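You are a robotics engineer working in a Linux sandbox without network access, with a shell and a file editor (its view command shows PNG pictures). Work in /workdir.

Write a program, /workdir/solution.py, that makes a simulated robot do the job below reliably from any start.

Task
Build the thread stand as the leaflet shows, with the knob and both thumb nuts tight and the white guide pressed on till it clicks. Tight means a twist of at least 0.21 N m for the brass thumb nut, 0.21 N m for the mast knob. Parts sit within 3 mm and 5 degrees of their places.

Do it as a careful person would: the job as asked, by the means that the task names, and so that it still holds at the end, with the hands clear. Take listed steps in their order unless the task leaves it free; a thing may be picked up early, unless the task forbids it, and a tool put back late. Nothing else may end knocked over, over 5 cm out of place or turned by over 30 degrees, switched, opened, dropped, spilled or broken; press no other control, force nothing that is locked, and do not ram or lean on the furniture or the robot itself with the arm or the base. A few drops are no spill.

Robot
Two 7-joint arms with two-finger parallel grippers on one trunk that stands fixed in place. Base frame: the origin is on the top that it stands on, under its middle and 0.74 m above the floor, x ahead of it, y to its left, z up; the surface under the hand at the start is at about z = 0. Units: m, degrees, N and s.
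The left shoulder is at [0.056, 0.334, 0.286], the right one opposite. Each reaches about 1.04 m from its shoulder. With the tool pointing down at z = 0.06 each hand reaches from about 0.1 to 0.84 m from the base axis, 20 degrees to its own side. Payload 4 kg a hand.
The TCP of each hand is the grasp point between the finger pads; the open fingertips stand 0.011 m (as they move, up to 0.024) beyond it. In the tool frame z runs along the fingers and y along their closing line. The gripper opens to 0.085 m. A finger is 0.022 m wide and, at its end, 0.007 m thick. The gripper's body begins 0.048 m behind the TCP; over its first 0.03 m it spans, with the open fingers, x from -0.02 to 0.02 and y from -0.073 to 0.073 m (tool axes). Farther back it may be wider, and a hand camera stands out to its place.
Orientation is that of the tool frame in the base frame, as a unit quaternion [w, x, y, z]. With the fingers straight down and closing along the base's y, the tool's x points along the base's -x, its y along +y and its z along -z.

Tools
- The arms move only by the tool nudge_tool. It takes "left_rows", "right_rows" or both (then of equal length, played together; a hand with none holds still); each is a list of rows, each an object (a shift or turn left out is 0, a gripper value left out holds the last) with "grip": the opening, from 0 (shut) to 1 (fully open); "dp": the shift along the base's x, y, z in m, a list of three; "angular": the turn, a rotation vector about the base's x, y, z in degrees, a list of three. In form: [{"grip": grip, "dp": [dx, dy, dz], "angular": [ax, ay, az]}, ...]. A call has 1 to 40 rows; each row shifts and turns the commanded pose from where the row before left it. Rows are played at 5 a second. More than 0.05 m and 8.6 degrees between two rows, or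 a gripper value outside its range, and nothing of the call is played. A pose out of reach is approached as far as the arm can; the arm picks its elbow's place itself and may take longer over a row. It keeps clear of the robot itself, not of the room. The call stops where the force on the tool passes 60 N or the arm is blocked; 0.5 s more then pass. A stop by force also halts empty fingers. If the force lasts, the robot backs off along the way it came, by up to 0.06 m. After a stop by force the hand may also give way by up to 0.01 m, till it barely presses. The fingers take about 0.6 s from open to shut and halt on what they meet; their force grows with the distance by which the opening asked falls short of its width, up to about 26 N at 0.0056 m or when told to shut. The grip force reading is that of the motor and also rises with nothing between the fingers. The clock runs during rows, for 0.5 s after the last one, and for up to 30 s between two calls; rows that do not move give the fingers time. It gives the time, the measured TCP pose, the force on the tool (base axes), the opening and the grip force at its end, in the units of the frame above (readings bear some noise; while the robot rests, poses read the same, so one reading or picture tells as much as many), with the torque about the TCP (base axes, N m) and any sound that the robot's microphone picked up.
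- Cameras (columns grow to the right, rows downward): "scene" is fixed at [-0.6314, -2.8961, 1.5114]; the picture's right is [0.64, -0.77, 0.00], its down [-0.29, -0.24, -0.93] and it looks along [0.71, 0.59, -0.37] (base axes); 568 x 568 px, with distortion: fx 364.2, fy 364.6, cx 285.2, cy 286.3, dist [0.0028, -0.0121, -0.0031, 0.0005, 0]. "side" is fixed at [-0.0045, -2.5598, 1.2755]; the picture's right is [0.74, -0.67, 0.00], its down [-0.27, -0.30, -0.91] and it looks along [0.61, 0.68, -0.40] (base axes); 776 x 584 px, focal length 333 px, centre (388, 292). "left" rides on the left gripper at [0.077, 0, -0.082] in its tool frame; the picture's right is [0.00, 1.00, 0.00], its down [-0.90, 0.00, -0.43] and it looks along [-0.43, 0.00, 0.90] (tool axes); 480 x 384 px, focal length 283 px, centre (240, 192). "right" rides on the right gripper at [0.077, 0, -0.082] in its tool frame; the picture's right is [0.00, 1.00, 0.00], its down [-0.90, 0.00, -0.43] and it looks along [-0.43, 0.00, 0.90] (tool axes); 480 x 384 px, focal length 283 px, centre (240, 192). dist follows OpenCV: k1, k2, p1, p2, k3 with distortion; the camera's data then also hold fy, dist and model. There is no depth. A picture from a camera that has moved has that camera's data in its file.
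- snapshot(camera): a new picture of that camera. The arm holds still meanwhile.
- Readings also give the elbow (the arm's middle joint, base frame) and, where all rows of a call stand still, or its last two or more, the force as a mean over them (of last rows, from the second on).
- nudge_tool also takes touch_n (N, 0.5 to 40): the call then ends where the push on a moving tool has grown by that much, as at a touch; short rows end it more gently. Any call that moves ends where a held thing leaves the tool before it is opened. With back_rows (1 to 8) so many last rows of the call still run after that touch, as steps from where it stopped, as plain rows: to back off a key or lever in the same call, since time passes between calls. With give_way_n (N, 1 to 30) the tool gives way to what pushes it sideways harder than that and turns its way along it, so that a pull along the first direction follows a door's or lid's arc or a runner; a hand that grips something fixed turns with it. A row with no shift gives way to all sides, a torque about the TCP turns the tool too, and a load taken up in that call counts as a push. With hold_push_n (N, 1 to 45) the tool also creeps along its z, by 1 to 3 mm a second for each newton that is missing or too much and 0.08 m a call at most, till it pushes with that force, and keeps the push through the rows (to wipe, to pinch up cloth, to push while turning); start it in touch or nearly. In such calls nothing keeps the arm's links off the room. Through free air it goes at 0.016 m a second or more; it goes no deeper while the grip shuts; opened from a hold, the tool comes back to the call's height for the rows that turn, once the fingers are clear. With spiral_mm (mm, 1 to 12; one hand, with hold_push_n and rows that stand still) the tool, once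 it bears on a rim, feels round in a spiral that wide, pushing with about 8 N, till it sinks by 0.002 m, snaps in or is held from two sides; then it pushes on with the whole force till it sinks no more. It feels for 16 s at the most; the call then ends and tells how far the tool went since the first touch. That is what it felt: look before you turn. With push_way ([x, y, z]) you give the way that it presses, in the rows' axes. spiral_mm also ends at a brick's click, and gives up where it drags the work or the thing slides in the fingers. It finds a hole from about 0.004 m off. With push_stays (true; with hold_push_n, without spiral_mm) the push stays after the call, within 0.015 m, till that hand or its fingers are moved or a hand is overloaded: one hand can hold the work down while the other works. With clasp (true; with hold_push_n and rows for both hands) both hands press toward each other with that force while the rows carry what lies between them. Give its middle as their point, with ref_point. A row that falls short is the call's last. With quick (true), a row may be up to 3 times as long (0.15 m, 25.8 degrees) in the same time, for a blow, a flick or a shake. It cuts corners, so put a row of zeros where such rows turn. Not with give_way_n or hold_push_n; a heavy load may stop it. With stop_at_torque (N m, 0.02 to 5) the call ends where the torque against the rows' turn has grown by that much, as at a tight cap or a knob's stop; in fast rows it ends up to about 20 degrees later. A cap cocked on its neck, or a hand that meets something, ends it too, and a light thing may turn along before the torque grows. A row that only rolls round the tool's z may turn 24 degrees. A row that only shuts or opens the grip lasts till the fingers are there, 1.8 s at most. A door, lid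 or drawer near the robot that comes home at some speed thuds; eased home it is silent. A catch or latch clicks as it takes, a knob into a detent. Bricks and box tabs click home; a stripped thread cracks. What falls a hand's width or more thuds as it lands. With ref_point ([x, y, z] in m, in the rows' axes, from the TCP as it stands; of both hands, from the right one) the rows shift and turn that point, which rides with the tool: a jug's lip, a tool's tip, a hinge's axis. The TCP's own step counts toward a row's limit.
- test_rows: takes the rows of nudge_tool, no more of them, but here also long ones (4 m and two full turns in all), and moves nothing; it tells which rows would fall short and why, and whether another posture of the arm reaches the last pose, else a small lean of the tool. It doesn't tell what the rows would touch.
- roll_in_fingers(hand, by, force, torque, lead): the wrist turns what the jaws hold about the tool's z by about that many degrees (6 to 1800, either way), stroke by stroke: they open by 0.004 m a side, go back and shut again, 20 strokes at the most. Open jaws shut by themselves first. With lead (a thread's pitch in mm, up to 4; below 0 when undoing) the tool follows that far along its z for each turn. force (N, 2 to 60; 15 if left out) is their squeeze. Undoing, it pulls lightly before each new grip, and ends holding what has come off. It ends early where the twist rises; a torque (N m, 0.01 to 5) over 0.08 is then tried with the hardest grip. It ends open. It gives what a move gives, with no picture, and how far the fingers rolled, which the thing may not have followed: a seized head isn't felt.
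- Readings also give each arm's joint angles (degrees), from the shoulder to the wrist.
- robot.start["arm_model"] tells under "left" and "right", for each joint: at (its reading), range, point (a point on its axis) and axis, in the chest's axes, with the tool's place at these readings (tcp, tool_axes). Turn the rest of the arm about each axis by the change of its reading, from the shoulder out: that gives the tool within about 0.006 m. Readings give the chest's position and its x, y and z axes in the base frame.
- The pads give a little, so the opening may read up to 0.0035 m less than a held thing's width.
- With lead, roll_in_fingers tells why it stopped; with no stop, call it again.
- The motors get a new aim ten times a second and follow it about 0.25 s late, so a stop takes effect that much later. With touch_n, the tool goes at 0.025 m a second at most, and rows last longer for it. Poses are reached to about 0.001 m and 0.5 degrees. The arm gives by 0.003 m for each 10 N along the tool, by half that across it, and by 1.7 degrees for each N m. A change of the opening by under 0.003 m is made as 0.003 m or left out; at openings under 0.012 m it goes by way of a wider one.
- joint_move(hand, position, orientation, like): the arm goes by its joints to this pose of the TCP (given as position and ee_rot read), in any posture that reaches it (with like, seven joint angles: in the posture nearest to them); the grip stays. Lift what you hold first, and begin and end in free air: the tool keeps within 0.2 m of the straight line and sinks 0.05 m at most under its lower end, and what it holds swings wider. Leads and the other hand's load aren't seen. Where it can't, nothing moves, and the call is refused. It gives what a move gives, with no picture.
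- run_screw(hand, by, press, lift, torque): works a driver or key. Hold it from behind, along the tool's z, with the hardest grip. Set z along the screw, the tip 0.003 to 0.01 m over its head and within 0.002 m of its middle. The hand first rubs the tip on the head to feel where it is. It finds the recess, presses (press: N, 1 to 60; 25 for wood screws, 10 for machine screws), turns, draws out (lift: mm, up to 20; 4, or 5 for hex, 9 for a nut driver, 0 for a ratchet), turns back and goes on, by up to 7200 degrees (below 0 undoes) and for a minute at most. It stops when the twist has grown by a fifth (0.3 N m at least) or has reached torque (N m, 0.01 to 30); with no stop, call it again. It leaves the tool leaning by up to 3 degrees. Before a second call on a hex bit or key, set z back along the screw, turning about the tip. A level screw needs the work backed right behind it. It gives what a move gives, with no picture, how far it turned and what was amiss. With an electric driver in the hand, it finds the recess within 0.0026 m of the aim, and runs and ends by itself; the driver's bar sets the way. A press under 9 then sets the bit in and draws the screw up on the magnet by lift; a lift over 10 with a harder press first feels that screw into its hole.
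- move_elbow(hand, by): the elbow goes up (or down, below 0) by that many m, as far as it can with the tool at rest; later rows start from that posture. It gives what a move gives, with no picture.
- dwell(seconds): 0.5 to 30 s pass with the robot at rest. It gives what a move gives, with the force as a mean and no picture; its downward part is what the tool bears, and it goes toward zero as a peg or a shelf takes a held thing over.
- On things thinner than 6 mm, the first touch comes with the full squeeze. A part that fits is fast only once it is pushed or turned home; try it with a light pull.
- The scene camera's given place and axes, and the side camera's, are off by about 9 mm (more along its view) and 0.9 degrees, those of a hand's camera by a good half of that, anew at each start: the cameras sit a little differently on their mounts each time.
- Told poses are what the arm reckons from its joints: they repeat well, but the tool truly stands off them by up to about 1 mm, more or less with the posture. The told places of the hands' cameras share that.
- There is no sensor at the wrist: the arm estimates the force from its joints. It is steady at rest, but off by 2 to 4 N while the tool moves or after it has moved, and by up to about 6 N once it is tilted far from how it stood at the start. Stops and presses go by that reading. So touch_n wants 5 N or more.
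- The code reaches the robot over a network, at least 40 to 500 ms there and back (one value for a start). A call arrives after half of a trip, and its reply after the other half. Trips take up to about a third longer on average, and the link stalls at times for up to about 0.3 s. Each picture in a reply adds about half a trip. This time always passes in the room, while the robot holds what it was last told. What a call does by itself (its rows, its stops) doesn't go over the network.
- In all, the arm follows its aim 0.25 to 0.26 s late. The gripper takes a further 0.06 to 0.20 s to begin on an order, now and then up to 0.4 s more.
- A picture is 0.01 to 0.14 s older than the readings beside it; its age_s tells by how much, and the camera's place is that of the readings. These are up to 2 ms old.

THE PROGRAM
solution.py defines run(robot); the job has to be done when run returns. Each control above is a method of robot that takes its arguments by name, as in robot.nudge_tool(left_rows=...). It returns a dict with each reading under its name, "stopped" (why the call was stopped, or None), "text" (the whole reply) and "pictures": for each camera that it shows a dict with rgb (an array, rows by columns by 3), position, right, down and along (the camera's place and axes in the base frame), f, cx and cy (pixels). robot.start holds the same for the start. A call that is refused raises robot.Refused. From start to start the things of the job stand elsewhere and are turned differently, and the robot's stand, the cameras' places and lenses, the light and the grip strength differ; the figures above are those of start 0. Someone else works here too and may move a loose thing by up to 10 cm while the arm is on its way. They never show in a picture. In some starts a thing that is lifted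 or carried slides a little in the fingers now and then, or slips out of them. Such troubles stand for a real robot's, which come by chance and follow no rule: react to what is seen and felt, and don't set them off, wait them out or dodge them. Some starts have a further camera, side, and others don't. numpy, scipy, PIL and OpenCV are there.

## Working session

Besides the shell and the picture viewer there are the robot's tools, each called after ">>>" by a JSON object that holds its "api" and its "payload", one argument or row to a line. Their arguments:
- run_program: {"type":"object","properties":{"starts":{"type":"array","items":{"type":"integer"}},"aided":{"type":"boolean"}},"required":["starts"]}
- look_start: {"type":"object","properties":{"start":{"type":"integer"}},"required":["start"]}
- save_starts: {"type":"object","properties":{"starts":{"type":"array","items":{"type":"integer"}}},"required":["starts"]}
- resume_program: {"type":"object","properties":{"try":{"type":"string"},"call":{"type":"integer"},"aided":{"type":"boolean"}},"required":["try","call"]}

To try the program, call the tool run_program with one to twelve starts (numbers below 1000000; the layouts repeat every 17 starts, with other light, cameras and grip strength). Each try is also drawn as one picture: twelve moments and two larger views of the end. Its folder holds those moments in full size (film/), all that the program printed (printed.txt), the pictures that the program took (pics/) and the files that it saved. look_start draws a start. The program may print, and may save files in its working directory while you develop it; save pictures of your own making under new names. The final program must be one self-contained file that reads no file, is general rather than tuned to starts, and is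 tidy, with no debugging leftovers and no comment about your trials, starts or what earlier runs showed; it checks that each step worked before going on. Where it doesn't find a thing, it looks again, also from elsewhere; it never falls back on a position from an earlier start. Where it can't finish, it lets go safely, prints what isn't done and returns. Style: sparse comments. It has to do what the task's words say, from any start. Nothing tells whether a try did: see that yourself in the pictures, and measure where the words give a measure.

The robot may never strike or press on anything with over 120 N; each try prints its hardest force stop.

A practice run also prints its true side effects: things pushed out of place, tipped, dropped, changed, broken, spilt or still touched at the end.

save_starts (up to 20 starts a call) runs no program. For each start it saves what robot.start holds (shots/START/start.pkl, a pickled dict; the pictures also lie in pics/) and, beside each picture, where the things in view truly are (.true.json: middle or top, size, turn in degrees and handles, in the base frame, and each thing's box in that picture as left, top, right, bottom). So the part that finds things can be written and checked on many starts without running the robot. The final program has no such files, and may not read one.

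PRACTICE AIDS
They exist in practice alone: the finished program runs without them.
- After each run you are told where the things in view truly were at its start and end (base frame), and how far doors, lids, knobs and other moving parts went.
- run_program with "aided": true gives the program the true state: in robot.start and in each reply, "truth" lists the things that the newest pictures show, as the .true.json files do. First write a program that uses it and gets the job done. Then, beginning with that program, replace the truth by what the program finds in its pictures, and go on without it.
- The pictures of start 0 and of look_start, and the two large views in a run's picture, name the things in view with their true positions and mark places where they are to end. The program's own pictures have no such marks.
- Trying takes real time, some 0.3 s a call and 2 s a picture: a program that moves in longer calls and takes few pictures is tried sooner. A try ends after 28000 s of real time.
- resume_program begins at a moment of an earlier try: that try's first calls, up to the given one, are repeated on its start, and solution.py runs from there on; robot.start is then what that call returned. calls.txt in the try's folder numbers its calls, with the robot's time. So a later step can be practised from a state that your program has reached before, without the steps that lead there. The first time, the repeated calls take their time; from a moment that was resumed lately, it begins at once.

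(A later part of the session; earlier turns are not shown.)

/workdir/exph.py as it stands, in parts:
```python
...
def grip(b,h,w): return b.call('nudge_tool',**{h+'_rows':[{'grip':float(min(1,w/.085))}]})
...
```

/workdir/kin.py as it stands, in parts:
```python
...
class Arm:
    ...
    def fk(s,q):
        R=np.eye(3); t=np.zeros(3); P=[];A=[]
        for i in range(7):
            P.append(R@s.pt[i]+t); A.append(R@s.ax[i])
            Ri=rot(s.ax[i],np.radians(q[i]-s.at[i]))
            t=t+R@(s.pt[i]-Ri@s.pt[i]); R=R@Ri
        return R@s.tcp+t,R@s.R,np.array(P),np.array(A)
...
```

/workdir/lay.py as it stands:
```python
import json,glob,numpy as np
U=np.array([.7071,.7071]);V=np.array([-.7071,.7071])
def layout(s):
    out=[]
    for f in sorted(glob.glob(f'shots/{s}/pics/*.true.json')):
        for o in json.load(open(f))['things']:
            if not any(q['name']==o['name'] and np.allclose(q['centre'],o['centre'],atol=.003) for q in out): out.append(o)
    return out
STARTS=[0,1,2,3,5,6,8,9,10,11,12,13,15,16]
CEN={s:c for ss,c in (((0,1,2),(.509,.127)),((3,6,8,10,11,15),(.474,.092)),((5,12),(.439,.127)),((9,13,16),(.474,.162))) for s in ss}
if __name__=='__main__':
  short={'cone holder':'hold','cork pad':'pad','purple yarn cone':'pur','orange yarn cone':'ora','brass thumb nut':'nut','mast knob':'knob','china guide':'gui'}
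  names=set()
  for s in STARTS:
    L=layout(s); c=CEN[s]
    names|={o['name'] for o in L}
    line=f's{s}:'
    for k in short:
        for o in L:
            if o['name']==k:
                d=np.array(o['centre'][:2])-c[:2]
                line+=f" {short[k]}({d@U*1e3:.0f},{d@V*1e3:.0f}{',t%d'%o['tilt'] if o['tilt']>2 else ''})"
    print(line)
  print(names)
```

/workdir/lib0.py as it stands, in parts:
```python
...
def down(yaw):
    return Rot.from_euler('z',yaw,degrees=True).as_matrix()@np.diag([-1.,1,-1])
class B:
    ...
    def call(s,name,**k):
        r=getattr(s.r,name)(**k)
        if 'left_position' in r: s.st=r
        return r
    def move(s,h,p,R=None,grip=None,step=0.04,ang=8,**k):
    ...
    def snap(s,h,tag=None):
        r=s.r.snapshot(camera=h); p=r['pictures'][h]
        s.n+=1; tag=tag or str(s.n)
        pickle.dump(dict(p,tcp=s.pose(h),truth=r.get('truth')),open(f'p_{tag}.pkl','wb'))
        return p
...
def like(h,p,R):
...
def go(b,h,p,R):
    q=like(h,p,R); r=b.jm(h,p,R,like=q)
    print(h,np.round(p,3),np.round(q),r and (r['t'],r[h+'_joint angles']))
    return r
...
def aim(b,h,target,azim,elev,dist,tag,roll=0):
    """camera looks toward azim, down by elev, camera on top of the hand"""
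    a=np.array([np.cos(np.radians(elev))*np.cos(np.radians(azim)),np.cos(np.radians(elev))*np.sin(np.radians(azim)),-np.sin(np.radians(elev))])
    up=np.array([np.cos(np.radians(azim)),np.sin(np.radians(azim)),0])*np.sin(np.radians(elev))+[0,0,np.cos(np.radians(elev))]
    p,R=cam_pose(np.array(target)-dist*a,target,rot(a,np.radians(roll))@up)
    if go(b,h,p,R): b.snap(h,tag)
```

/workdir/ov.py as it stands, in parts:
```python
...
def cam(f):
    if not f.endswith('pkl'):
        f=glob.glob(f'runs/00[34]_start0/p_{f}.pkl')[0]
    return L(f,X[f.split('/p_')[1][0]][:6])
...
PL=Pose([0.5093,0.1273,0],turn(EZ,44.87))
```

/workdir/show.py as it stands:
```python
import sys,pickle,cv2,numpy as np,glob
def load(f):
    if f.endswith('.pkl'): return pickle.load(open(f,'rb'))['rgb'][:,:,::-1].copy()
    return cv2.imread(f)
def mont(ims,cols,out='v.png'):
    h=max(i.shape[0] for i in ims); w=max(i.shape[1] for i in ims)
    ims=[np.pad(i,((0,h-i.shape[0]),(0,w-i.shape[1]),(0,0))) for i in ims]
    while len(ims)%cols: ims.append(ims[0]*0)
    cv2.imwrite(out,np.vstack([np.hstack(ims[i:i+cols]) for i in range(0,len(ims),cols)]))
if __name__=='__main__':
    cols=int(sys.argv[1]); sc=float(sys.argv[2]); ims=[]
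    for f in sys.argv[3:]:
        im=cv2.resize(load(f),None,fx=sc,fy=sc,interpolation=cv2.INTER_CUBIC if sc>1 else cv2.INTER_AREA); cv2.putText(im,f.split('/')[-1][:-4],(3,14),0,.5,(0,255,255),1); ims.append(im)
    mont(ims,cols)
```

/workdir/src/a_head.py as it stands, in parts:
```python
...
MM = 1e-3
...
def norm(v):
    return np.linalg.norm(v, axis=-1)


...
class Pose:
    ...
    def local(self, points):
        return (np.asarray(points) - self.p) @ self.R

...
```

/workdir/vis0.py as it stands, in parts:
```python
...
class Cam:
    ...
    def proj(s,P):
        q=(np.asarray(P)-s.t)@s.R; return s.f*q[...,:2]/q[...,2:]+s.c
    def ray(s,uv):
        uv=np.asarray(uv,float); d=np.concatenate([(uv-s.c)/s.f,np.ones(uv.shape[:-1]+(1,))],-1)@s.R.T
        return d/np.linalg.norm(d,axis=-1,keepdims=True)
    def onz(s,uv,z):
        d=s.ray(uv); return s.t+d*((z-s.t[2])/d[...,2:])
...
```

```bash
cd /workdir; ls -lt --time-style=full-iso runs/01*/p_*.pkl | awk '{print $7,$9}' | cut -c1-8,19-
```

```text
20:46:04 runs/010_start5/p_l_stool2.pkl
20:46:00 runs/010_start5/p_l_stool1.pkl
20:45:48 runs/010_start0/p_l_stool2.pkl
20:45:44 runs/010_start0/p_l_stool1.pkl
20:45:44 runs/010_start5/p_r_leaf2.pkl
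20:45:40 runs/010_start5/p_r_leaf1.pkl
20:45:37 runs/010_start5/p_r_trunk1.pkl
20:45:29 runs/010_start0/p_r_leaf2.pkl
20:45:26 runs/010_start0/p_r_leaf1.pkl
20:45:24 runs/010_start5/p_l_hand2.pkl
20:45:23 runs/010_start0/p_r_trunk1.pkl
20:45:11 runs/010_start0/p_l_hand2.pkl
```

```bash
cd /workdir; ls runs/010_start0/p_*; python show.py 3 1 runs/010_start0/p_l_hand2.pkl runs/010_start0/p_r_trunk1.pkl runs/010_start0/p_r_leaf1.pkl runs/010_start0/p_r_leaf2.pkl runs/010_start0/p_l_stool1.pkl runs/010_start0/p_l_stool2.pkl runs/010_start5/p_r_trunk1.pkl runs/010_start5/p_r_leaf2.pkl runs/010_start5/p_l_stool1.pkl
```

```text
runs/010_start0/p_l_hand2.pkl
runs/010_start0/p_l_stool1.pkl
runs/010_start0/p_l_stool2.pkl
runs/010_start0/p_r_leaf1.pkl
runs/010_start0/p_r_leaf2.pkl
runs/010_start0/p_r_trunk1.pkl
```

View /workdir/v.png

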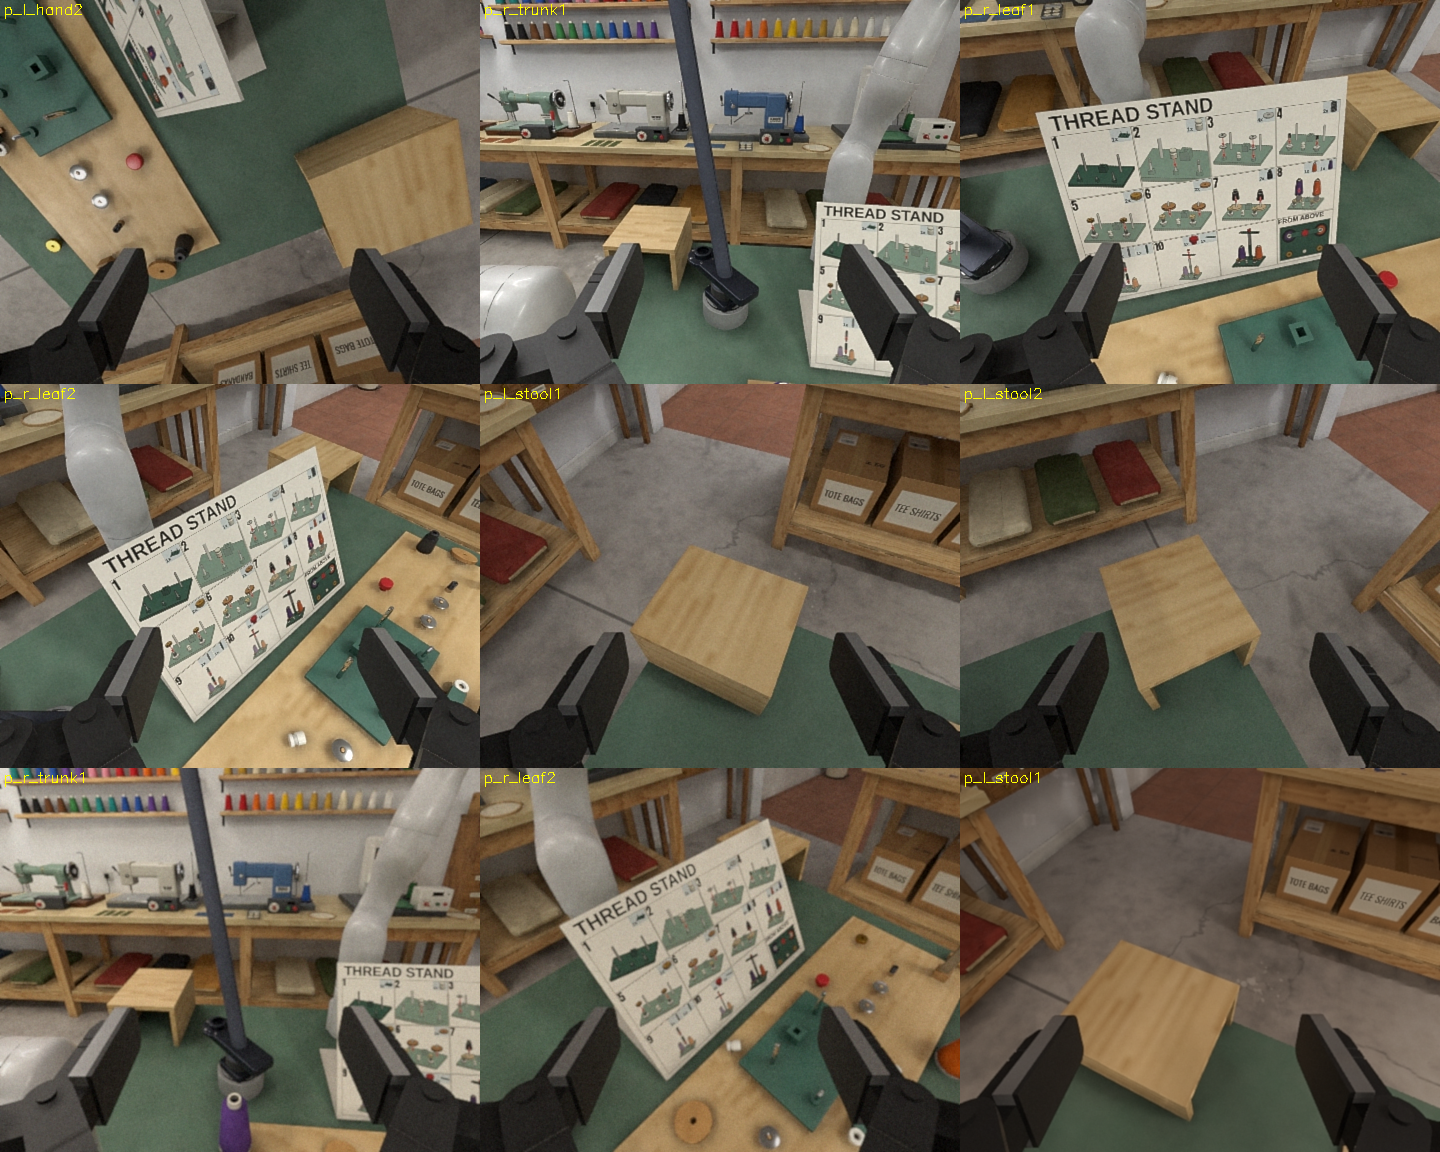

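```bash
cd /workdir && python - <<'E'
from ov import *
def tri(*obs):
    A=np.zeros((3,3));b=np.zeros(3)
    for c,uv in obs:
        d=c.ray(uv); M=np.eye(3)-np.outer(d,d); A+=M; b+=M@c.t
    p=np.linalg.solve(A,b); return p,[round(float(norm(c.proj(p)-uv)),1) for c,uv in obs]
C=lambda n:cam(f'runs/010_start0/p_{n}.pkl')
l1,l2,s1,s2,tk,h2=map(C,['r_leaf1','r_leaf2','l_stool1','l_stool2','r_trunk1','l_hand2'])
for n,o in dict(tl=[(l1,(76,112)),(l2,(88,178)),(tk,(336,202))],tr=[(l1,(387,77)),(l2,(317,63)),(h2,(242,101))],bl=[(l2,(194,339)),(tk,(331,369))],br=[(l2,(344,200)),(h2,(163,117))],
   a=[(s1,(208,161)),(s2,(238,151))],b=[(s1,(328,202)),(s2,(300,248))],c=[(s1,(291,315)),(s2,(183,302))],d=[(s1,(151,250)),(s2,(140,187))]).items():
    p,e=tri(*o); print(n,np.round(PL.local(p)*1e3),np.round(p,3),e)
for n,c,uv in (('back flap +u',h2,(266,69)),('back flap -u',tk,(318,290)),('mat corner',cam('l_far1'),(302,66)),('mat edge',h2,(393,0)),('mat edge',h2,(0,240)),('mat edge',h2,(62,322)),('mat edge',h2,(290,252)),('stool foot',s2,(195,324)),('other stool',tk,(200,290)),('clamp',tk,(245,329))):
    p=c.onz(uv,0); print(n,np.round(PL.local(p)*1e3),np.round(p,3))
from lay import *
for s in STARTS:
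    for o in layout(s):
        if 'leaflet' in o['name']:
            d=np.array(o['centre'][:2])-CEN[s]; print(s,round(d@U*1e3),round(d@V*1e3),o['centre'],o['yaw'],o['size'])
E
```

```text
tl [-280.  309.  262.] [0.093 0.149 0.262] [0.7, 0.6, 0.5]
tr [141. 287. 262.] [0.407 0.43  0.262] [0.5, 1.8, 3.5]
bl [-285.  154.   -3.] [ 0.198  0.035 -0.003] [1.2, 1.2]
br [139. 141.  -6.] [ 0.508  0.326 -0.006] [1.0, 1.3]
a [461. 524. 113.] [0.466 0.824 0.113] [0.2, 0.2]
b [456. 321. 125.] [0.606 0.677 0.125] [0.2, 0.2]
c [292. 321. 116.] [0.49  0.561 0.116] [4.0, 3.9]
d [289. 517. 114.] [0.349 0.698 0.114] [0.8, 0.7]
back flap +u [143. 331.   0.] [0.377 0.462 0.   ]
back flap -u [-278.  345.    0.] [0.068 0.176 0.   ]
mat corner [ 458. -278.    0.] [1.03  0.253 0.   ]
mat edge [136. 531.  -0.] [ 0.231  0.6   -0.   ]
mat edge [ 208. -289.    0.] [0.861 0.069 0.   ]
mat edge [ 449. -331.    0.] [1.061 0.21  0.   ]
mat edge [488. 240.  -0.] [ 0.686  0.642 -0.   ]
stool foot [293. 321.   0.] [0.49  0.562 0.   ]
other stool [-564.  319.    0.] [-0.116 -0.044  0.   ]
clamp [-447.  221.    0.] [ 0.037 -0.031  0.   ]
12 25 230 [0.294, 0.307, 0.133] 44.0 [0.42, 0.193, 0.265]
13 -53 241 [0.266, 0.295, 0.133] 44.0 [0.42, 0.193, 0.265]
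```

```bash
cd /workdir
cat > exp7.py <<'E'
def run(robot):
    b=B(robot); h='right'; rng=np.random.default_rng(0)
    go(b,'left',[0.45,0.45,0.40],down(20))
    go(b,'right',[0.55,-0.0,0.28],down(0))
    aim(b,'left',[0.53,-0.0,0.38],-75,35,.34,'l_hand1')
    b.move('right',[0.55,0,0.28],down(90)); b.snap('left','l_hand2')
    grip(b,h,0); b.move('right',[0.55,0,0.28],down(110)); b.snap('left','l_hand3')
    go(b,'left',[0.45,0.45,0.40],down(20))
    go(b,h,[0.5,0.0,0.2],down(135)); cmd=np.array([.5,0,.2]); log=[]
    def step(d,n,tag,extra=0,**k):
        nonlocal cmd
        r=b.call('nudge_tool',right_rows=[{'dp':(np.array(d)/n*1e-3).tolist()}]*n+[{}]*extra,**k); cmd=cmd+np.array(d)*1e-3
        log.append((tag,d,(np.array(r['right_position'])-cmd)*1e3))
    for k in range(3): step([0,0,0],1,'still')
    for k in range(3):
        step([0,0,30],1,'up'); step([0,0,-30],1,'down')
    for k in range(3):
        step([0,0,30],1,'up'); step([0,0,-30],10,'slowdown',2)
    for k in range(4): step([0,0,-2],1,'d2')
    for k in range(4): step([.5,0,0],1,'x.5')
    for k in range(4): step([0,1,0],1,'y1')
    for k in range(2):
        step([0,0,30],1,'up'); step([0,0,-30],6,'touch',touch_n=6)
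    for k in range(2):
        step([40,0,0],1,'x+'); step([-40,0,0],1,'x-')
    for t,d,e in log: print(t,np.round(e,1).tolist(),end='; ')
    for w in (0,.02,.04,.06,.085):
        grip(b,h,w); b.snap(h,f'r_w{int(w*1000)}'); print(b.st['right_gripper_width'],end=' ')
E
cat lib0.py exph.py exp7.py > solution.py
```

```text
(no output)
```

>>> {"api": "run_program", "payload": {
  "starts": [0]
}}

```text
start 0: the program ran to its end; ended at 80 s after 56 calls; force stops 0; side effects: none; picture: runs/011_start0/film.png
truly, at the start (base frame, m): cone holder middle [0.194, -0.181, 0.027], turned -156.0 degrees; cork pad middle [0.433, -0.107, 0.014], turned 45.0 degrees; tension disc middle [0.422, -0.005, 0.021], turned 45.0 degrees; tension disc middle [0.378, -0.049, 0.021], turned 45.0 degrees; purple yarn cone middle [0.228, -0.095, 0.065], turned -38.0 degrees; tension spring middle [0.337, -0.09, 0.028], turned 45.0 degrees; cork pad middle [0.809, 0.401, 0.013], turned 61.0 degrees; tension disc middle [0.641, 0.214, 0.021], turned 45.0 degrees; cone holder middle [0.725, 0.427, 0.036], turned -26.0 degrees; tension disc middle [0.685, 0.258, 0.021], turned 45.0 degrees; tension spring middle [0.726, 0.299, 0.028], turned 45.0 degrees; green mast middle [0.343, -0.194, 0.075], turned 45.0 degrees; orange yarn cone middle [0.706, 0.033, 0.056], turned -78.0 degrees; silver mast middle [0.831, 0.293, 0.079], turned 45.0 degrees; guide arm middle [0.595, 0.041, 0.022], turned 45.0 degrees; china guide middle [0.358, 0.01, 0.018], turned 122.0 degrees
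truly, at the end (base frame, m): cone holder middle [0.194, -0.181, 0.027], turned -156.0 degrees; cork pad middle [0.433, -0.107, 0.014], turned 45.0 degrees; tension disc middle [0.422, -0.005, 0.021], turned 45.0 degrees; tension disc middle [0.378, -0.049, 0.021], turned 45.0 degrees; purple yarn cone middle [0.228, -0.095, 0.065], turned -38.0 degrees; tension spring middle [0.337, -0.09, 0.028], turned 45.0 degrees; tension disc middle [0.641, 0.214, 0.021], turned 45.0 degrees; cone holder middle [0.725, 0.427, 0.036], turned -26.0 degrees; green mast middle [0.343, -0.194, 0.075], turned 45.0 degrees; orange yarn cone middle [0.706, 0.033, 0.056], turned -78.0 degrees; silver mast middle [0.831, 0.293, 0.079], turned 45.0 degrees; guide arm middle [0.595, 0.041, 0.022], turned 45.0 degrees; china guide middle [0.358, 0.01, 0.018], turned 122.0 degrees; mast knob middle [0.585, 0.304, 0.021], turned -117.0 degrees; brass thumb nut middle [0.324, -0.137, 0.016], turned -147.0 degrees; thread stand base middle [0.509, 0.127, 0.054], turned 45.0 degrees
left [0.45 0.45 0.4 ] [-17.  13.   0.  75.   0.  92. 177.] (4.3, [-24.3, 13.5, -9.7, 74.2, 2.3, 92.7, 175.1])
right [ 0.55 -0.    0.28] [ 34.  41.   0.  51.   0.  88. 146.] (6.4, [32.8, 41.3, -2.4, 51.1, 1.6, 87.7, 145.1])
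left [0.476 0.203 0.486] [-27.  14.   0. 106. -76.  95. 122.] (11.1, [-28.5, 14.2, -2.2, 105.7, -75.6, 94.5, 121.3])
left [0.45 0.45 0.4 ] [-17.  13.   0.  75.   0.  92. 177.] (21.9, [-23.7, 13.3, -8.4, 74.4, 1.7, 92.6, 175.5])
right [0.5 0.  0.2] [ 37.  37.   0.  73.   0.  69. -82.] (35.5, [36.2, 37.3, -1.0, 73.4, 0.6, 69.1, -82.0])
still [-0.5, 0.0, -0.2]; still [-0.5, 0.0, -0.1]; still [-0.5, 0.0, -0.1]; up [0.0, 0.4, -0.1]; down [-0.4, -0.0, 0.4]; up [0.1, 0.2, -0.1]; down [-0.2, 0.1, 0.5]; up [-0.1, 0.2, -0.4]; down [-0.3, 0.0, 0.3]; up [-0.1, 0.1, -0.3]; slowdown [-0.2, 0.0, 0.3]; up [-0.1, 0.3, 0.2]; slowdown [-0.3, 0.2, -0.6]; up [-0.5, -0.0, -0.2]; slowdown [0.0, 0.1, -0.1]; d2 [-0.1, 0.3, 0.2]; d2 [-0.2, 0.4, -0.2]; d2 [0.0, 0.3, -0.2]; d2 [0.0, 0.3, -0.3]; x.5 [-0.5, 0.3, -0.3]; x.5 [-0.3, -0.5, -0.2]; x.5 [-0.2, 0.3, -0.3]; x.5 [-0.7, 0.3, -0.3]; y1 [0.0, 0.1, -0.2]; y1 [-0.4, -0.3, -0.3]; y1 [-0.7, 0.0, -0.4]; y1 [-0.1, -0.6, 0.0]; up [-0.4, -0.1, 0.2]; touch [-0.3, 0.0, -0.4]; up [-0.3, 0.0, 0.5]; touch [-0.1, 0.2, -0.8]; x+ [-0.7, 0.2, -0.6]; x- [0.1, -1.2, -0.7]; x+ [-0.4, -0.4, 0.0]; x- [0.2, -1.0, -0.1]; 0.0 0.02 0.04 0.0601 0.0847
```

```bash
cd /workdir; python show.py 3 1 runs/011_start0/p_l_hand1.pkl runs/011_start0/p_l_hand2.pkl runs/011_start0/p_l_hand3.pkl runs/011_start0/p_r_w0.pkl runs/011_start0/p_r_w40.pkl runs/011_start0/p_r_w85.pkl
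```

```text
(no output)
```

View /workdir/v.png

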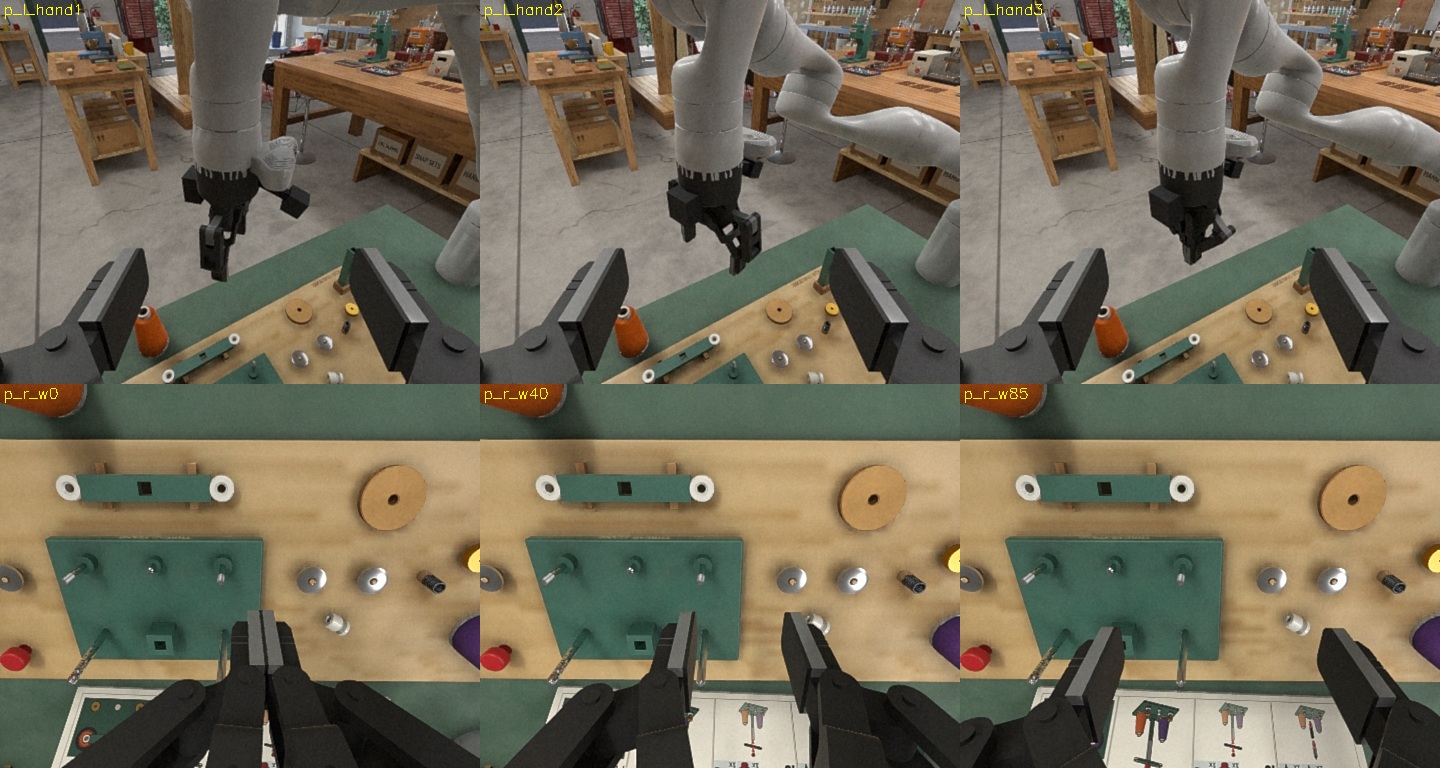

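```bash
cd /workdir && cat > t9.py <<'E'
from ov import *
from lib0 import down
def tip(w): return 0.011+np.sqrt(.0575**2-(w/2-.0055)**2)-.044
def boxes(w):
    t=tip(w*MM)/MM; y=w/2
    # sections: z, x0, x1, y0, y1
    finger=[[(t,-11,11,y,y+7),(t-37.5,-11,11,y,y+7)],
            [(t-8,-8,8,y+6,y+8),(t-18,-8,8,y+6,y+14),(t-46,-14,14,y+2,y+16)],
            [(t-38,-14,14,y+1,y+32),(t-58,-20,20,y-4,y+36),(-78,-20,20,5,y/3+58)]]
    return finger+[[(z,a,b,-d,-c) for z,a,b,c,d in f] for f in finger]
BODY=[[(-48,-20,20,-30,30),(-78,-30,30,-38,38),(-310,-46,46,-46,46)],[(-66,58,98,-15,15),(-106,58,98,-15,15)],[(-96,30,70,-8,8),(-120,30,70,-8,8)],[(-122,30,75,-47,47),(-165,30,75,-47,47)],[(-85,-60,-30,-18,18),(-120,-60,-30,-18,18)]]
def draw(im,c,T,parts,k,o=(0,0)):
    for f in parts:
        P=np.array([(x,y,z) for z,a,b,cc,d in f for x in(a,b) for y in(cc,d)])*MM
        uv=(c.proj(T(P))-o+.5)*k
        cv2.polylines(im,[cv2.convexHull(np.round(uv).astype(np.int32))],True,(0,255,255),1)
ims=[]
for n,yaw,w in(('l_hand1',0,85),('l_hand2',90,85),('l_hand3',110,0)):
    c=cam(f'runs/011_start0/p_{n}.pkl'); im=cv2.resize((255*(c.rgb[70:300,140:332,::-1]/255)**.6).astype(np.uint8),None,fx=2.5,fy=2.5,interpolation=cv2.INTER_CUBIC)
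    draw(im,c,Pose([.55,0,.28],down(yaw)),boxes(w)+BODY,2.5,(140,70)); ims.append(im)
for w in(0,40,85):
    c=cam(f'runs/011_start0/p_r_w{w}.pkl'); im=(255*(c.rgb[:,:,::-1]/255)**.6).astype(np.uint8).copy()
    draw(im,c,Pose(*c.p['tcp']),boxes(w),1); ims.append(im[180:])
cv2.imwrite('v.png',np.vstack([np.hstack(ims[:3]),np.hstack(ims[3:])]))
E
python t9.py
```

```text
(no output)
```

View /workdir/v.png

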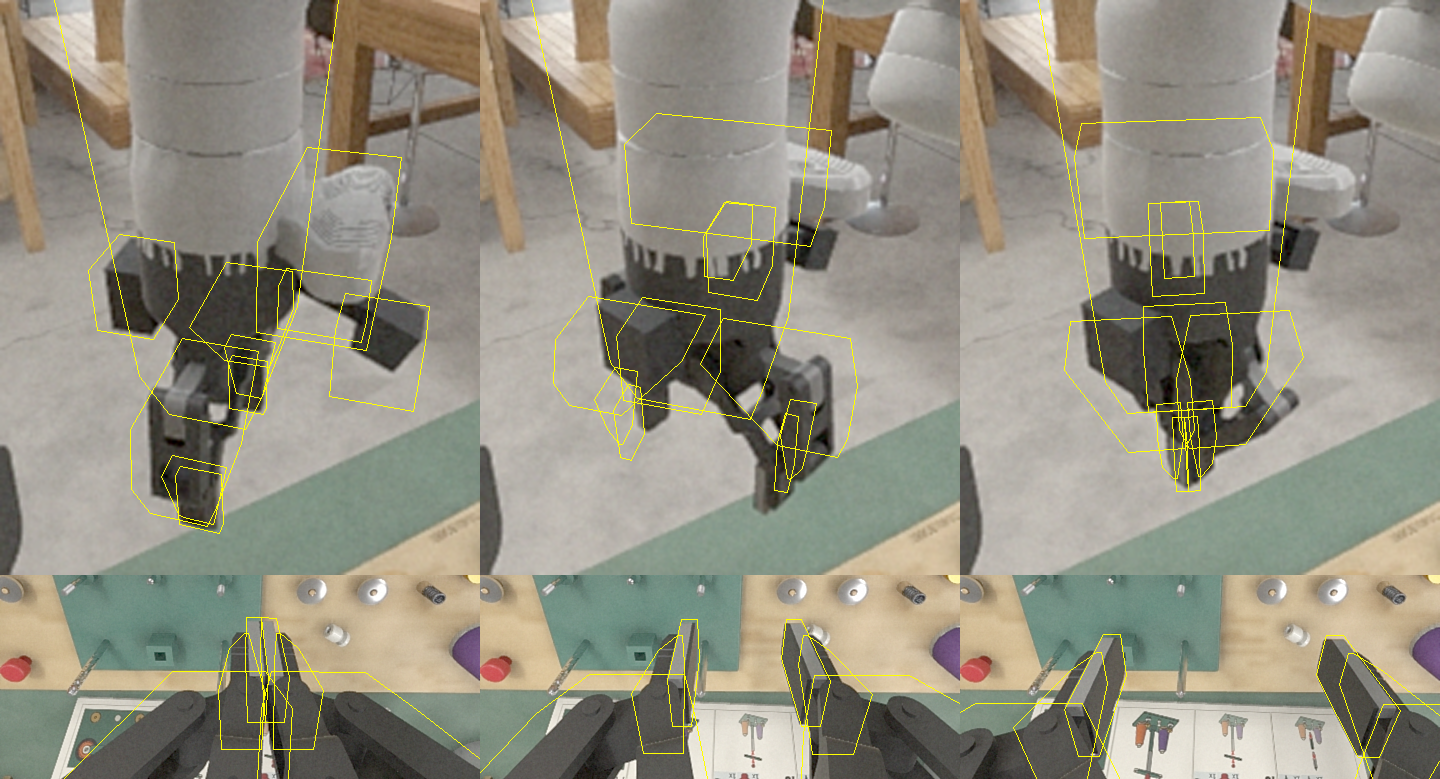

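```bash
cd /workdir && python - <<'E'
import pickle
for s in (0,5):
    d=pickle.load(open(f'shots/{s}/start.pkl','rb'))
    for h in('right','left'):
        m=d['arm_model'][h]; print(h,{k:v for k,v in m.items() if k!='joints'} if s==0 else '')
        for j in m['joints'] if s==0 else []: print('  ',j)
        print(d[h+'_joint angles'],d[h+'_position'],d[h+'_ee_rot'])
for s in (1,2,3,6,8,9,10,11,12,13,15,16):
    d=pickle.load(open(f'shots/{s}/start.pkl','rb')); print(s,[ (d[h+'_position'],[round(a) for a in d[h+'_joint angles']]) for h in('right','left')],d['chest position'])
E
cat kin.py
```

```text
right {'at': [22.36, 28.15, -20.43, 80.95, 9.93, 72.67, 136.5], 'range': [[-175.0, 175.0], [-126.0, 126.0], [-175.0, 175.0], [2.0, 145.0], [-175.0, 175.0], [-117.0, 117.0], [-175.0, 175.0]], 'point': [[0.06, -0.33, -0.1283], [0.062, -0.335, 0.0], [0.1562, -0.3031, 0.1855], [0.2439, -0.2606, 0.3721], [0.3841, -0.1188, 0.3111], [0.4573, -0.049, 0.2795], [0.4572, -0.0489, 0.1121]], 'axis': [[0.0, 0.0, 1.0], [-0.3804, 0.9248, 0.0], [-0.4363, -0.1794, -0.8817], [-0.6411, 0.7496, 0.1646], [-0.6922, -0.6574, 0.2979], [-0.6887, 0.7251, -0.0001], [0.0, 0.0001, 1.0]], 'slides': [False, False, False, False, False, False, False], 'tcp': [0.4572, -0.0489, -0.03], 'tool_axes': [[-1.0, -0.0004, 0.0], [-0.0004, 1.0, -0.0001], [0.0, -0.0001, -1.0]]}
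import numpy as np,pickle
from scipy.spatial.transform import Rotation as Rot
def rot(a,t):
    K=np.array([[0,-a[2],a[1]],[a[2],0,-a[0]],[-a[1],a[0],0]])
    return np.eye(3)+np.sin(t)*K+(1-np.cos(t))*K@K
class Arm:
    def __init__(s,m,chest):
        s.at=np.array(m['at']); s.rng=np.array(m['range']); s.pt=np.array(m['point'])+chest; s.ax=np.array(m['axis']); s.ax/=np.linalg.norm(s.ax,axis=1)[:,None]
        s.tcp=np.array(m['tcp'])+chest; s.R=np.array(m['tool_axes']).T
    def fk(s,q):
        R=np.eye(3); t=np.zeros(3); P=[];A=[]
        for i in range(7):
            P.append(R@s.pt[i]+t); A.append(R@s.ax[i])
            Ri=rot(s.ax[i],np.radians(q[i]-s.at[i]))
            t=t+R@(s.pt[i]-Ri@s.pt[i]); R=R@Ri
        return R@s.tcp+t,R@s.R,np.array(P),np.array(A)
if __name__=='__main__':
    np.set_printoptions(precision=4,suppress=True)
    d=pickle.load(open('shots/0/start.pkl','rb'))
    for h in('left','right'):
        a=Arm(d['arm_model'][h],np.array(d['chest position']))
        p,R,P,A=a.fk(np.zeros(7)); print(h,p,R,P,A,sep='\n')
    print(Arm(d['arm_model']['right'],np.array(d['chest position'])).fk([55.2, 39.8, 1.9, 76.6, -25.4, 62.7, -87.0])[:2])Traceback (most recent call last):
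  File "<stdin>", line 6, in <module>
KeyError: 'joints'
```

```bash
cd /workdir && python - <<'E'
import pickle,numpy as np
from kin import *
from lib0 import like,q2R
np.set_printoptions(precision=3,suppress=True)
for s in (0,1,2,3,5,6,8,9,10,11,12,13,15,16):
    d=pickle.load(open(f'shots/{s}/start.pkl','rb')); line=f'{s} '
    for h in('right','left'):
        a=Arm(d['arm_model'][h],np.array(d['chest position']))
        p=np.array([.45,-.1 if h=='right' else .5,.2]); R=np.diag([1.,-1,-1]); q=like(h,p,R); p2,R2,_,_=a.fk(q)
        line+=f"{np.round(d[h+'_position'],2)} {[round(a) for a in d[h+'_joint angles']]} err {np.linalg.norm(p2-p):.3f} {np.abs(R2-R).max():.2f} | "
    print(line)
E
```

```text
0 [ 0.46 -0.05  0.26] [22, 28, -20, 81, 10, 73, 136] err 0.001 0.00 | [0.46 0.28 0.35] [-41, 37, -89, 82, 37, 96, 136] err 0.001 0.00 | 
1 [ 0.38 -0.02  0.31] [40, 18, -5, 83, 2, 79, 134] err 0.001 0.00 | [0.44 0.32 0.29] [-51, 35, -85, 96, 35, 82, 141] err 0.001 0.00 | 
2 [ 0.38 -0.02  0.29] [42, 19, -4, 86, 1, 75, 135] err 0.001 0.00 | [0.46 0.39 0.26] [22, 17, 40, 98, -12, 69, -159] err 0.001 0.00 | 
3 [ 0.44 -0.13  0.27] [-1, 23, -40, 90, 15, 73, 138] err 0.001 0.00 | [0.27 0.6  0.35] [-65, 4, -13, 94, 1, 82, -128] err 0.001 0.00 | 
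5 [ 0.5  -0.34  0.24] [45, 36, 75, 94, -36, 78, -144] err 0.001 0.00 | [0.42 0.2  0.33] [-32, 28, -81, 90, 28, 86, 130] err 0.001 0.00 | 
6 [ 0.37 -0.06  0.31] [32, 15, -11, 89, 3, 76, 136] err 0.001 0.00 | [0.45 0.3  0.31] [-47, 37, -88, 91, 37, 88, 138] err 0.001 0.00 | 
8 [ 0.38 -0.03  0.34] [39, 17, -5, 80, 2, 82, 135] err 0.001 0.00 | [0.47 0.43 0.36] [17, 18, 44, 80, -12, 87, -154] err 0.002 0.00 | 
9 [ 0.5  -0.34  0.26] [-39, 33, -62, 89, 29, 76, 154] err 0.001 0.00 | [0.47 0.46 0.26] [20, 26, 57, 94, -22, 73, -139] err 0.001 0.00 | 
10 [ 0.43 -0.16  0.27] [-3, 19, -36, 95, 12, 70, 144] err 0.001 0.00 | [0.46 0.29 0.31] [-43, 32, -79, 90, 32, 84, 143] err 0.002 0.00 | 
11 [ 0.44 -0.13  0.29] [0, 22, -39, 88, 14, 75, 139] err 0.001 0.00 | [0.5  0.37 0.28] [40, 32, 74, 90, -31, 82, -144] err 0.002 0.00 | 
12 [ 0.5  -0.34  0.24] [42, 32, 66, 94, -30, 74, -150] err 0.001 0.00 | [0.4  0.49 0.29] [15, 13, 50, 99, -11, 73, -142] err 0.001 0.00 | 
13 [ 0.5  -0.34  0.24] [-34, 29, -51, 91, 24, 71, 159] err 0.001 0.00 | [0.41 0.47 0.32] [22, 13, 55, 95, -11, 78, -145] err 0.002 0.00 | 
15 [ 0.45 -0.11  0.3 ] [9, 22, -30, 82, 12, 78, 140] err 0.002 0.00 | [0.39 0.25 0.31] [127, -29, 83, 103, 30, 82, 131] err 0.001 0.00 | 
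16 [ 0.5  -0.34  0.27] [42, 31, 68, 92, -29, 78, -150] err 0.001 0.00 | [0.46 0.4  0.27] [14, 17, 31, 97, -9, 69, -160] err 0.001 0.00 | 
```

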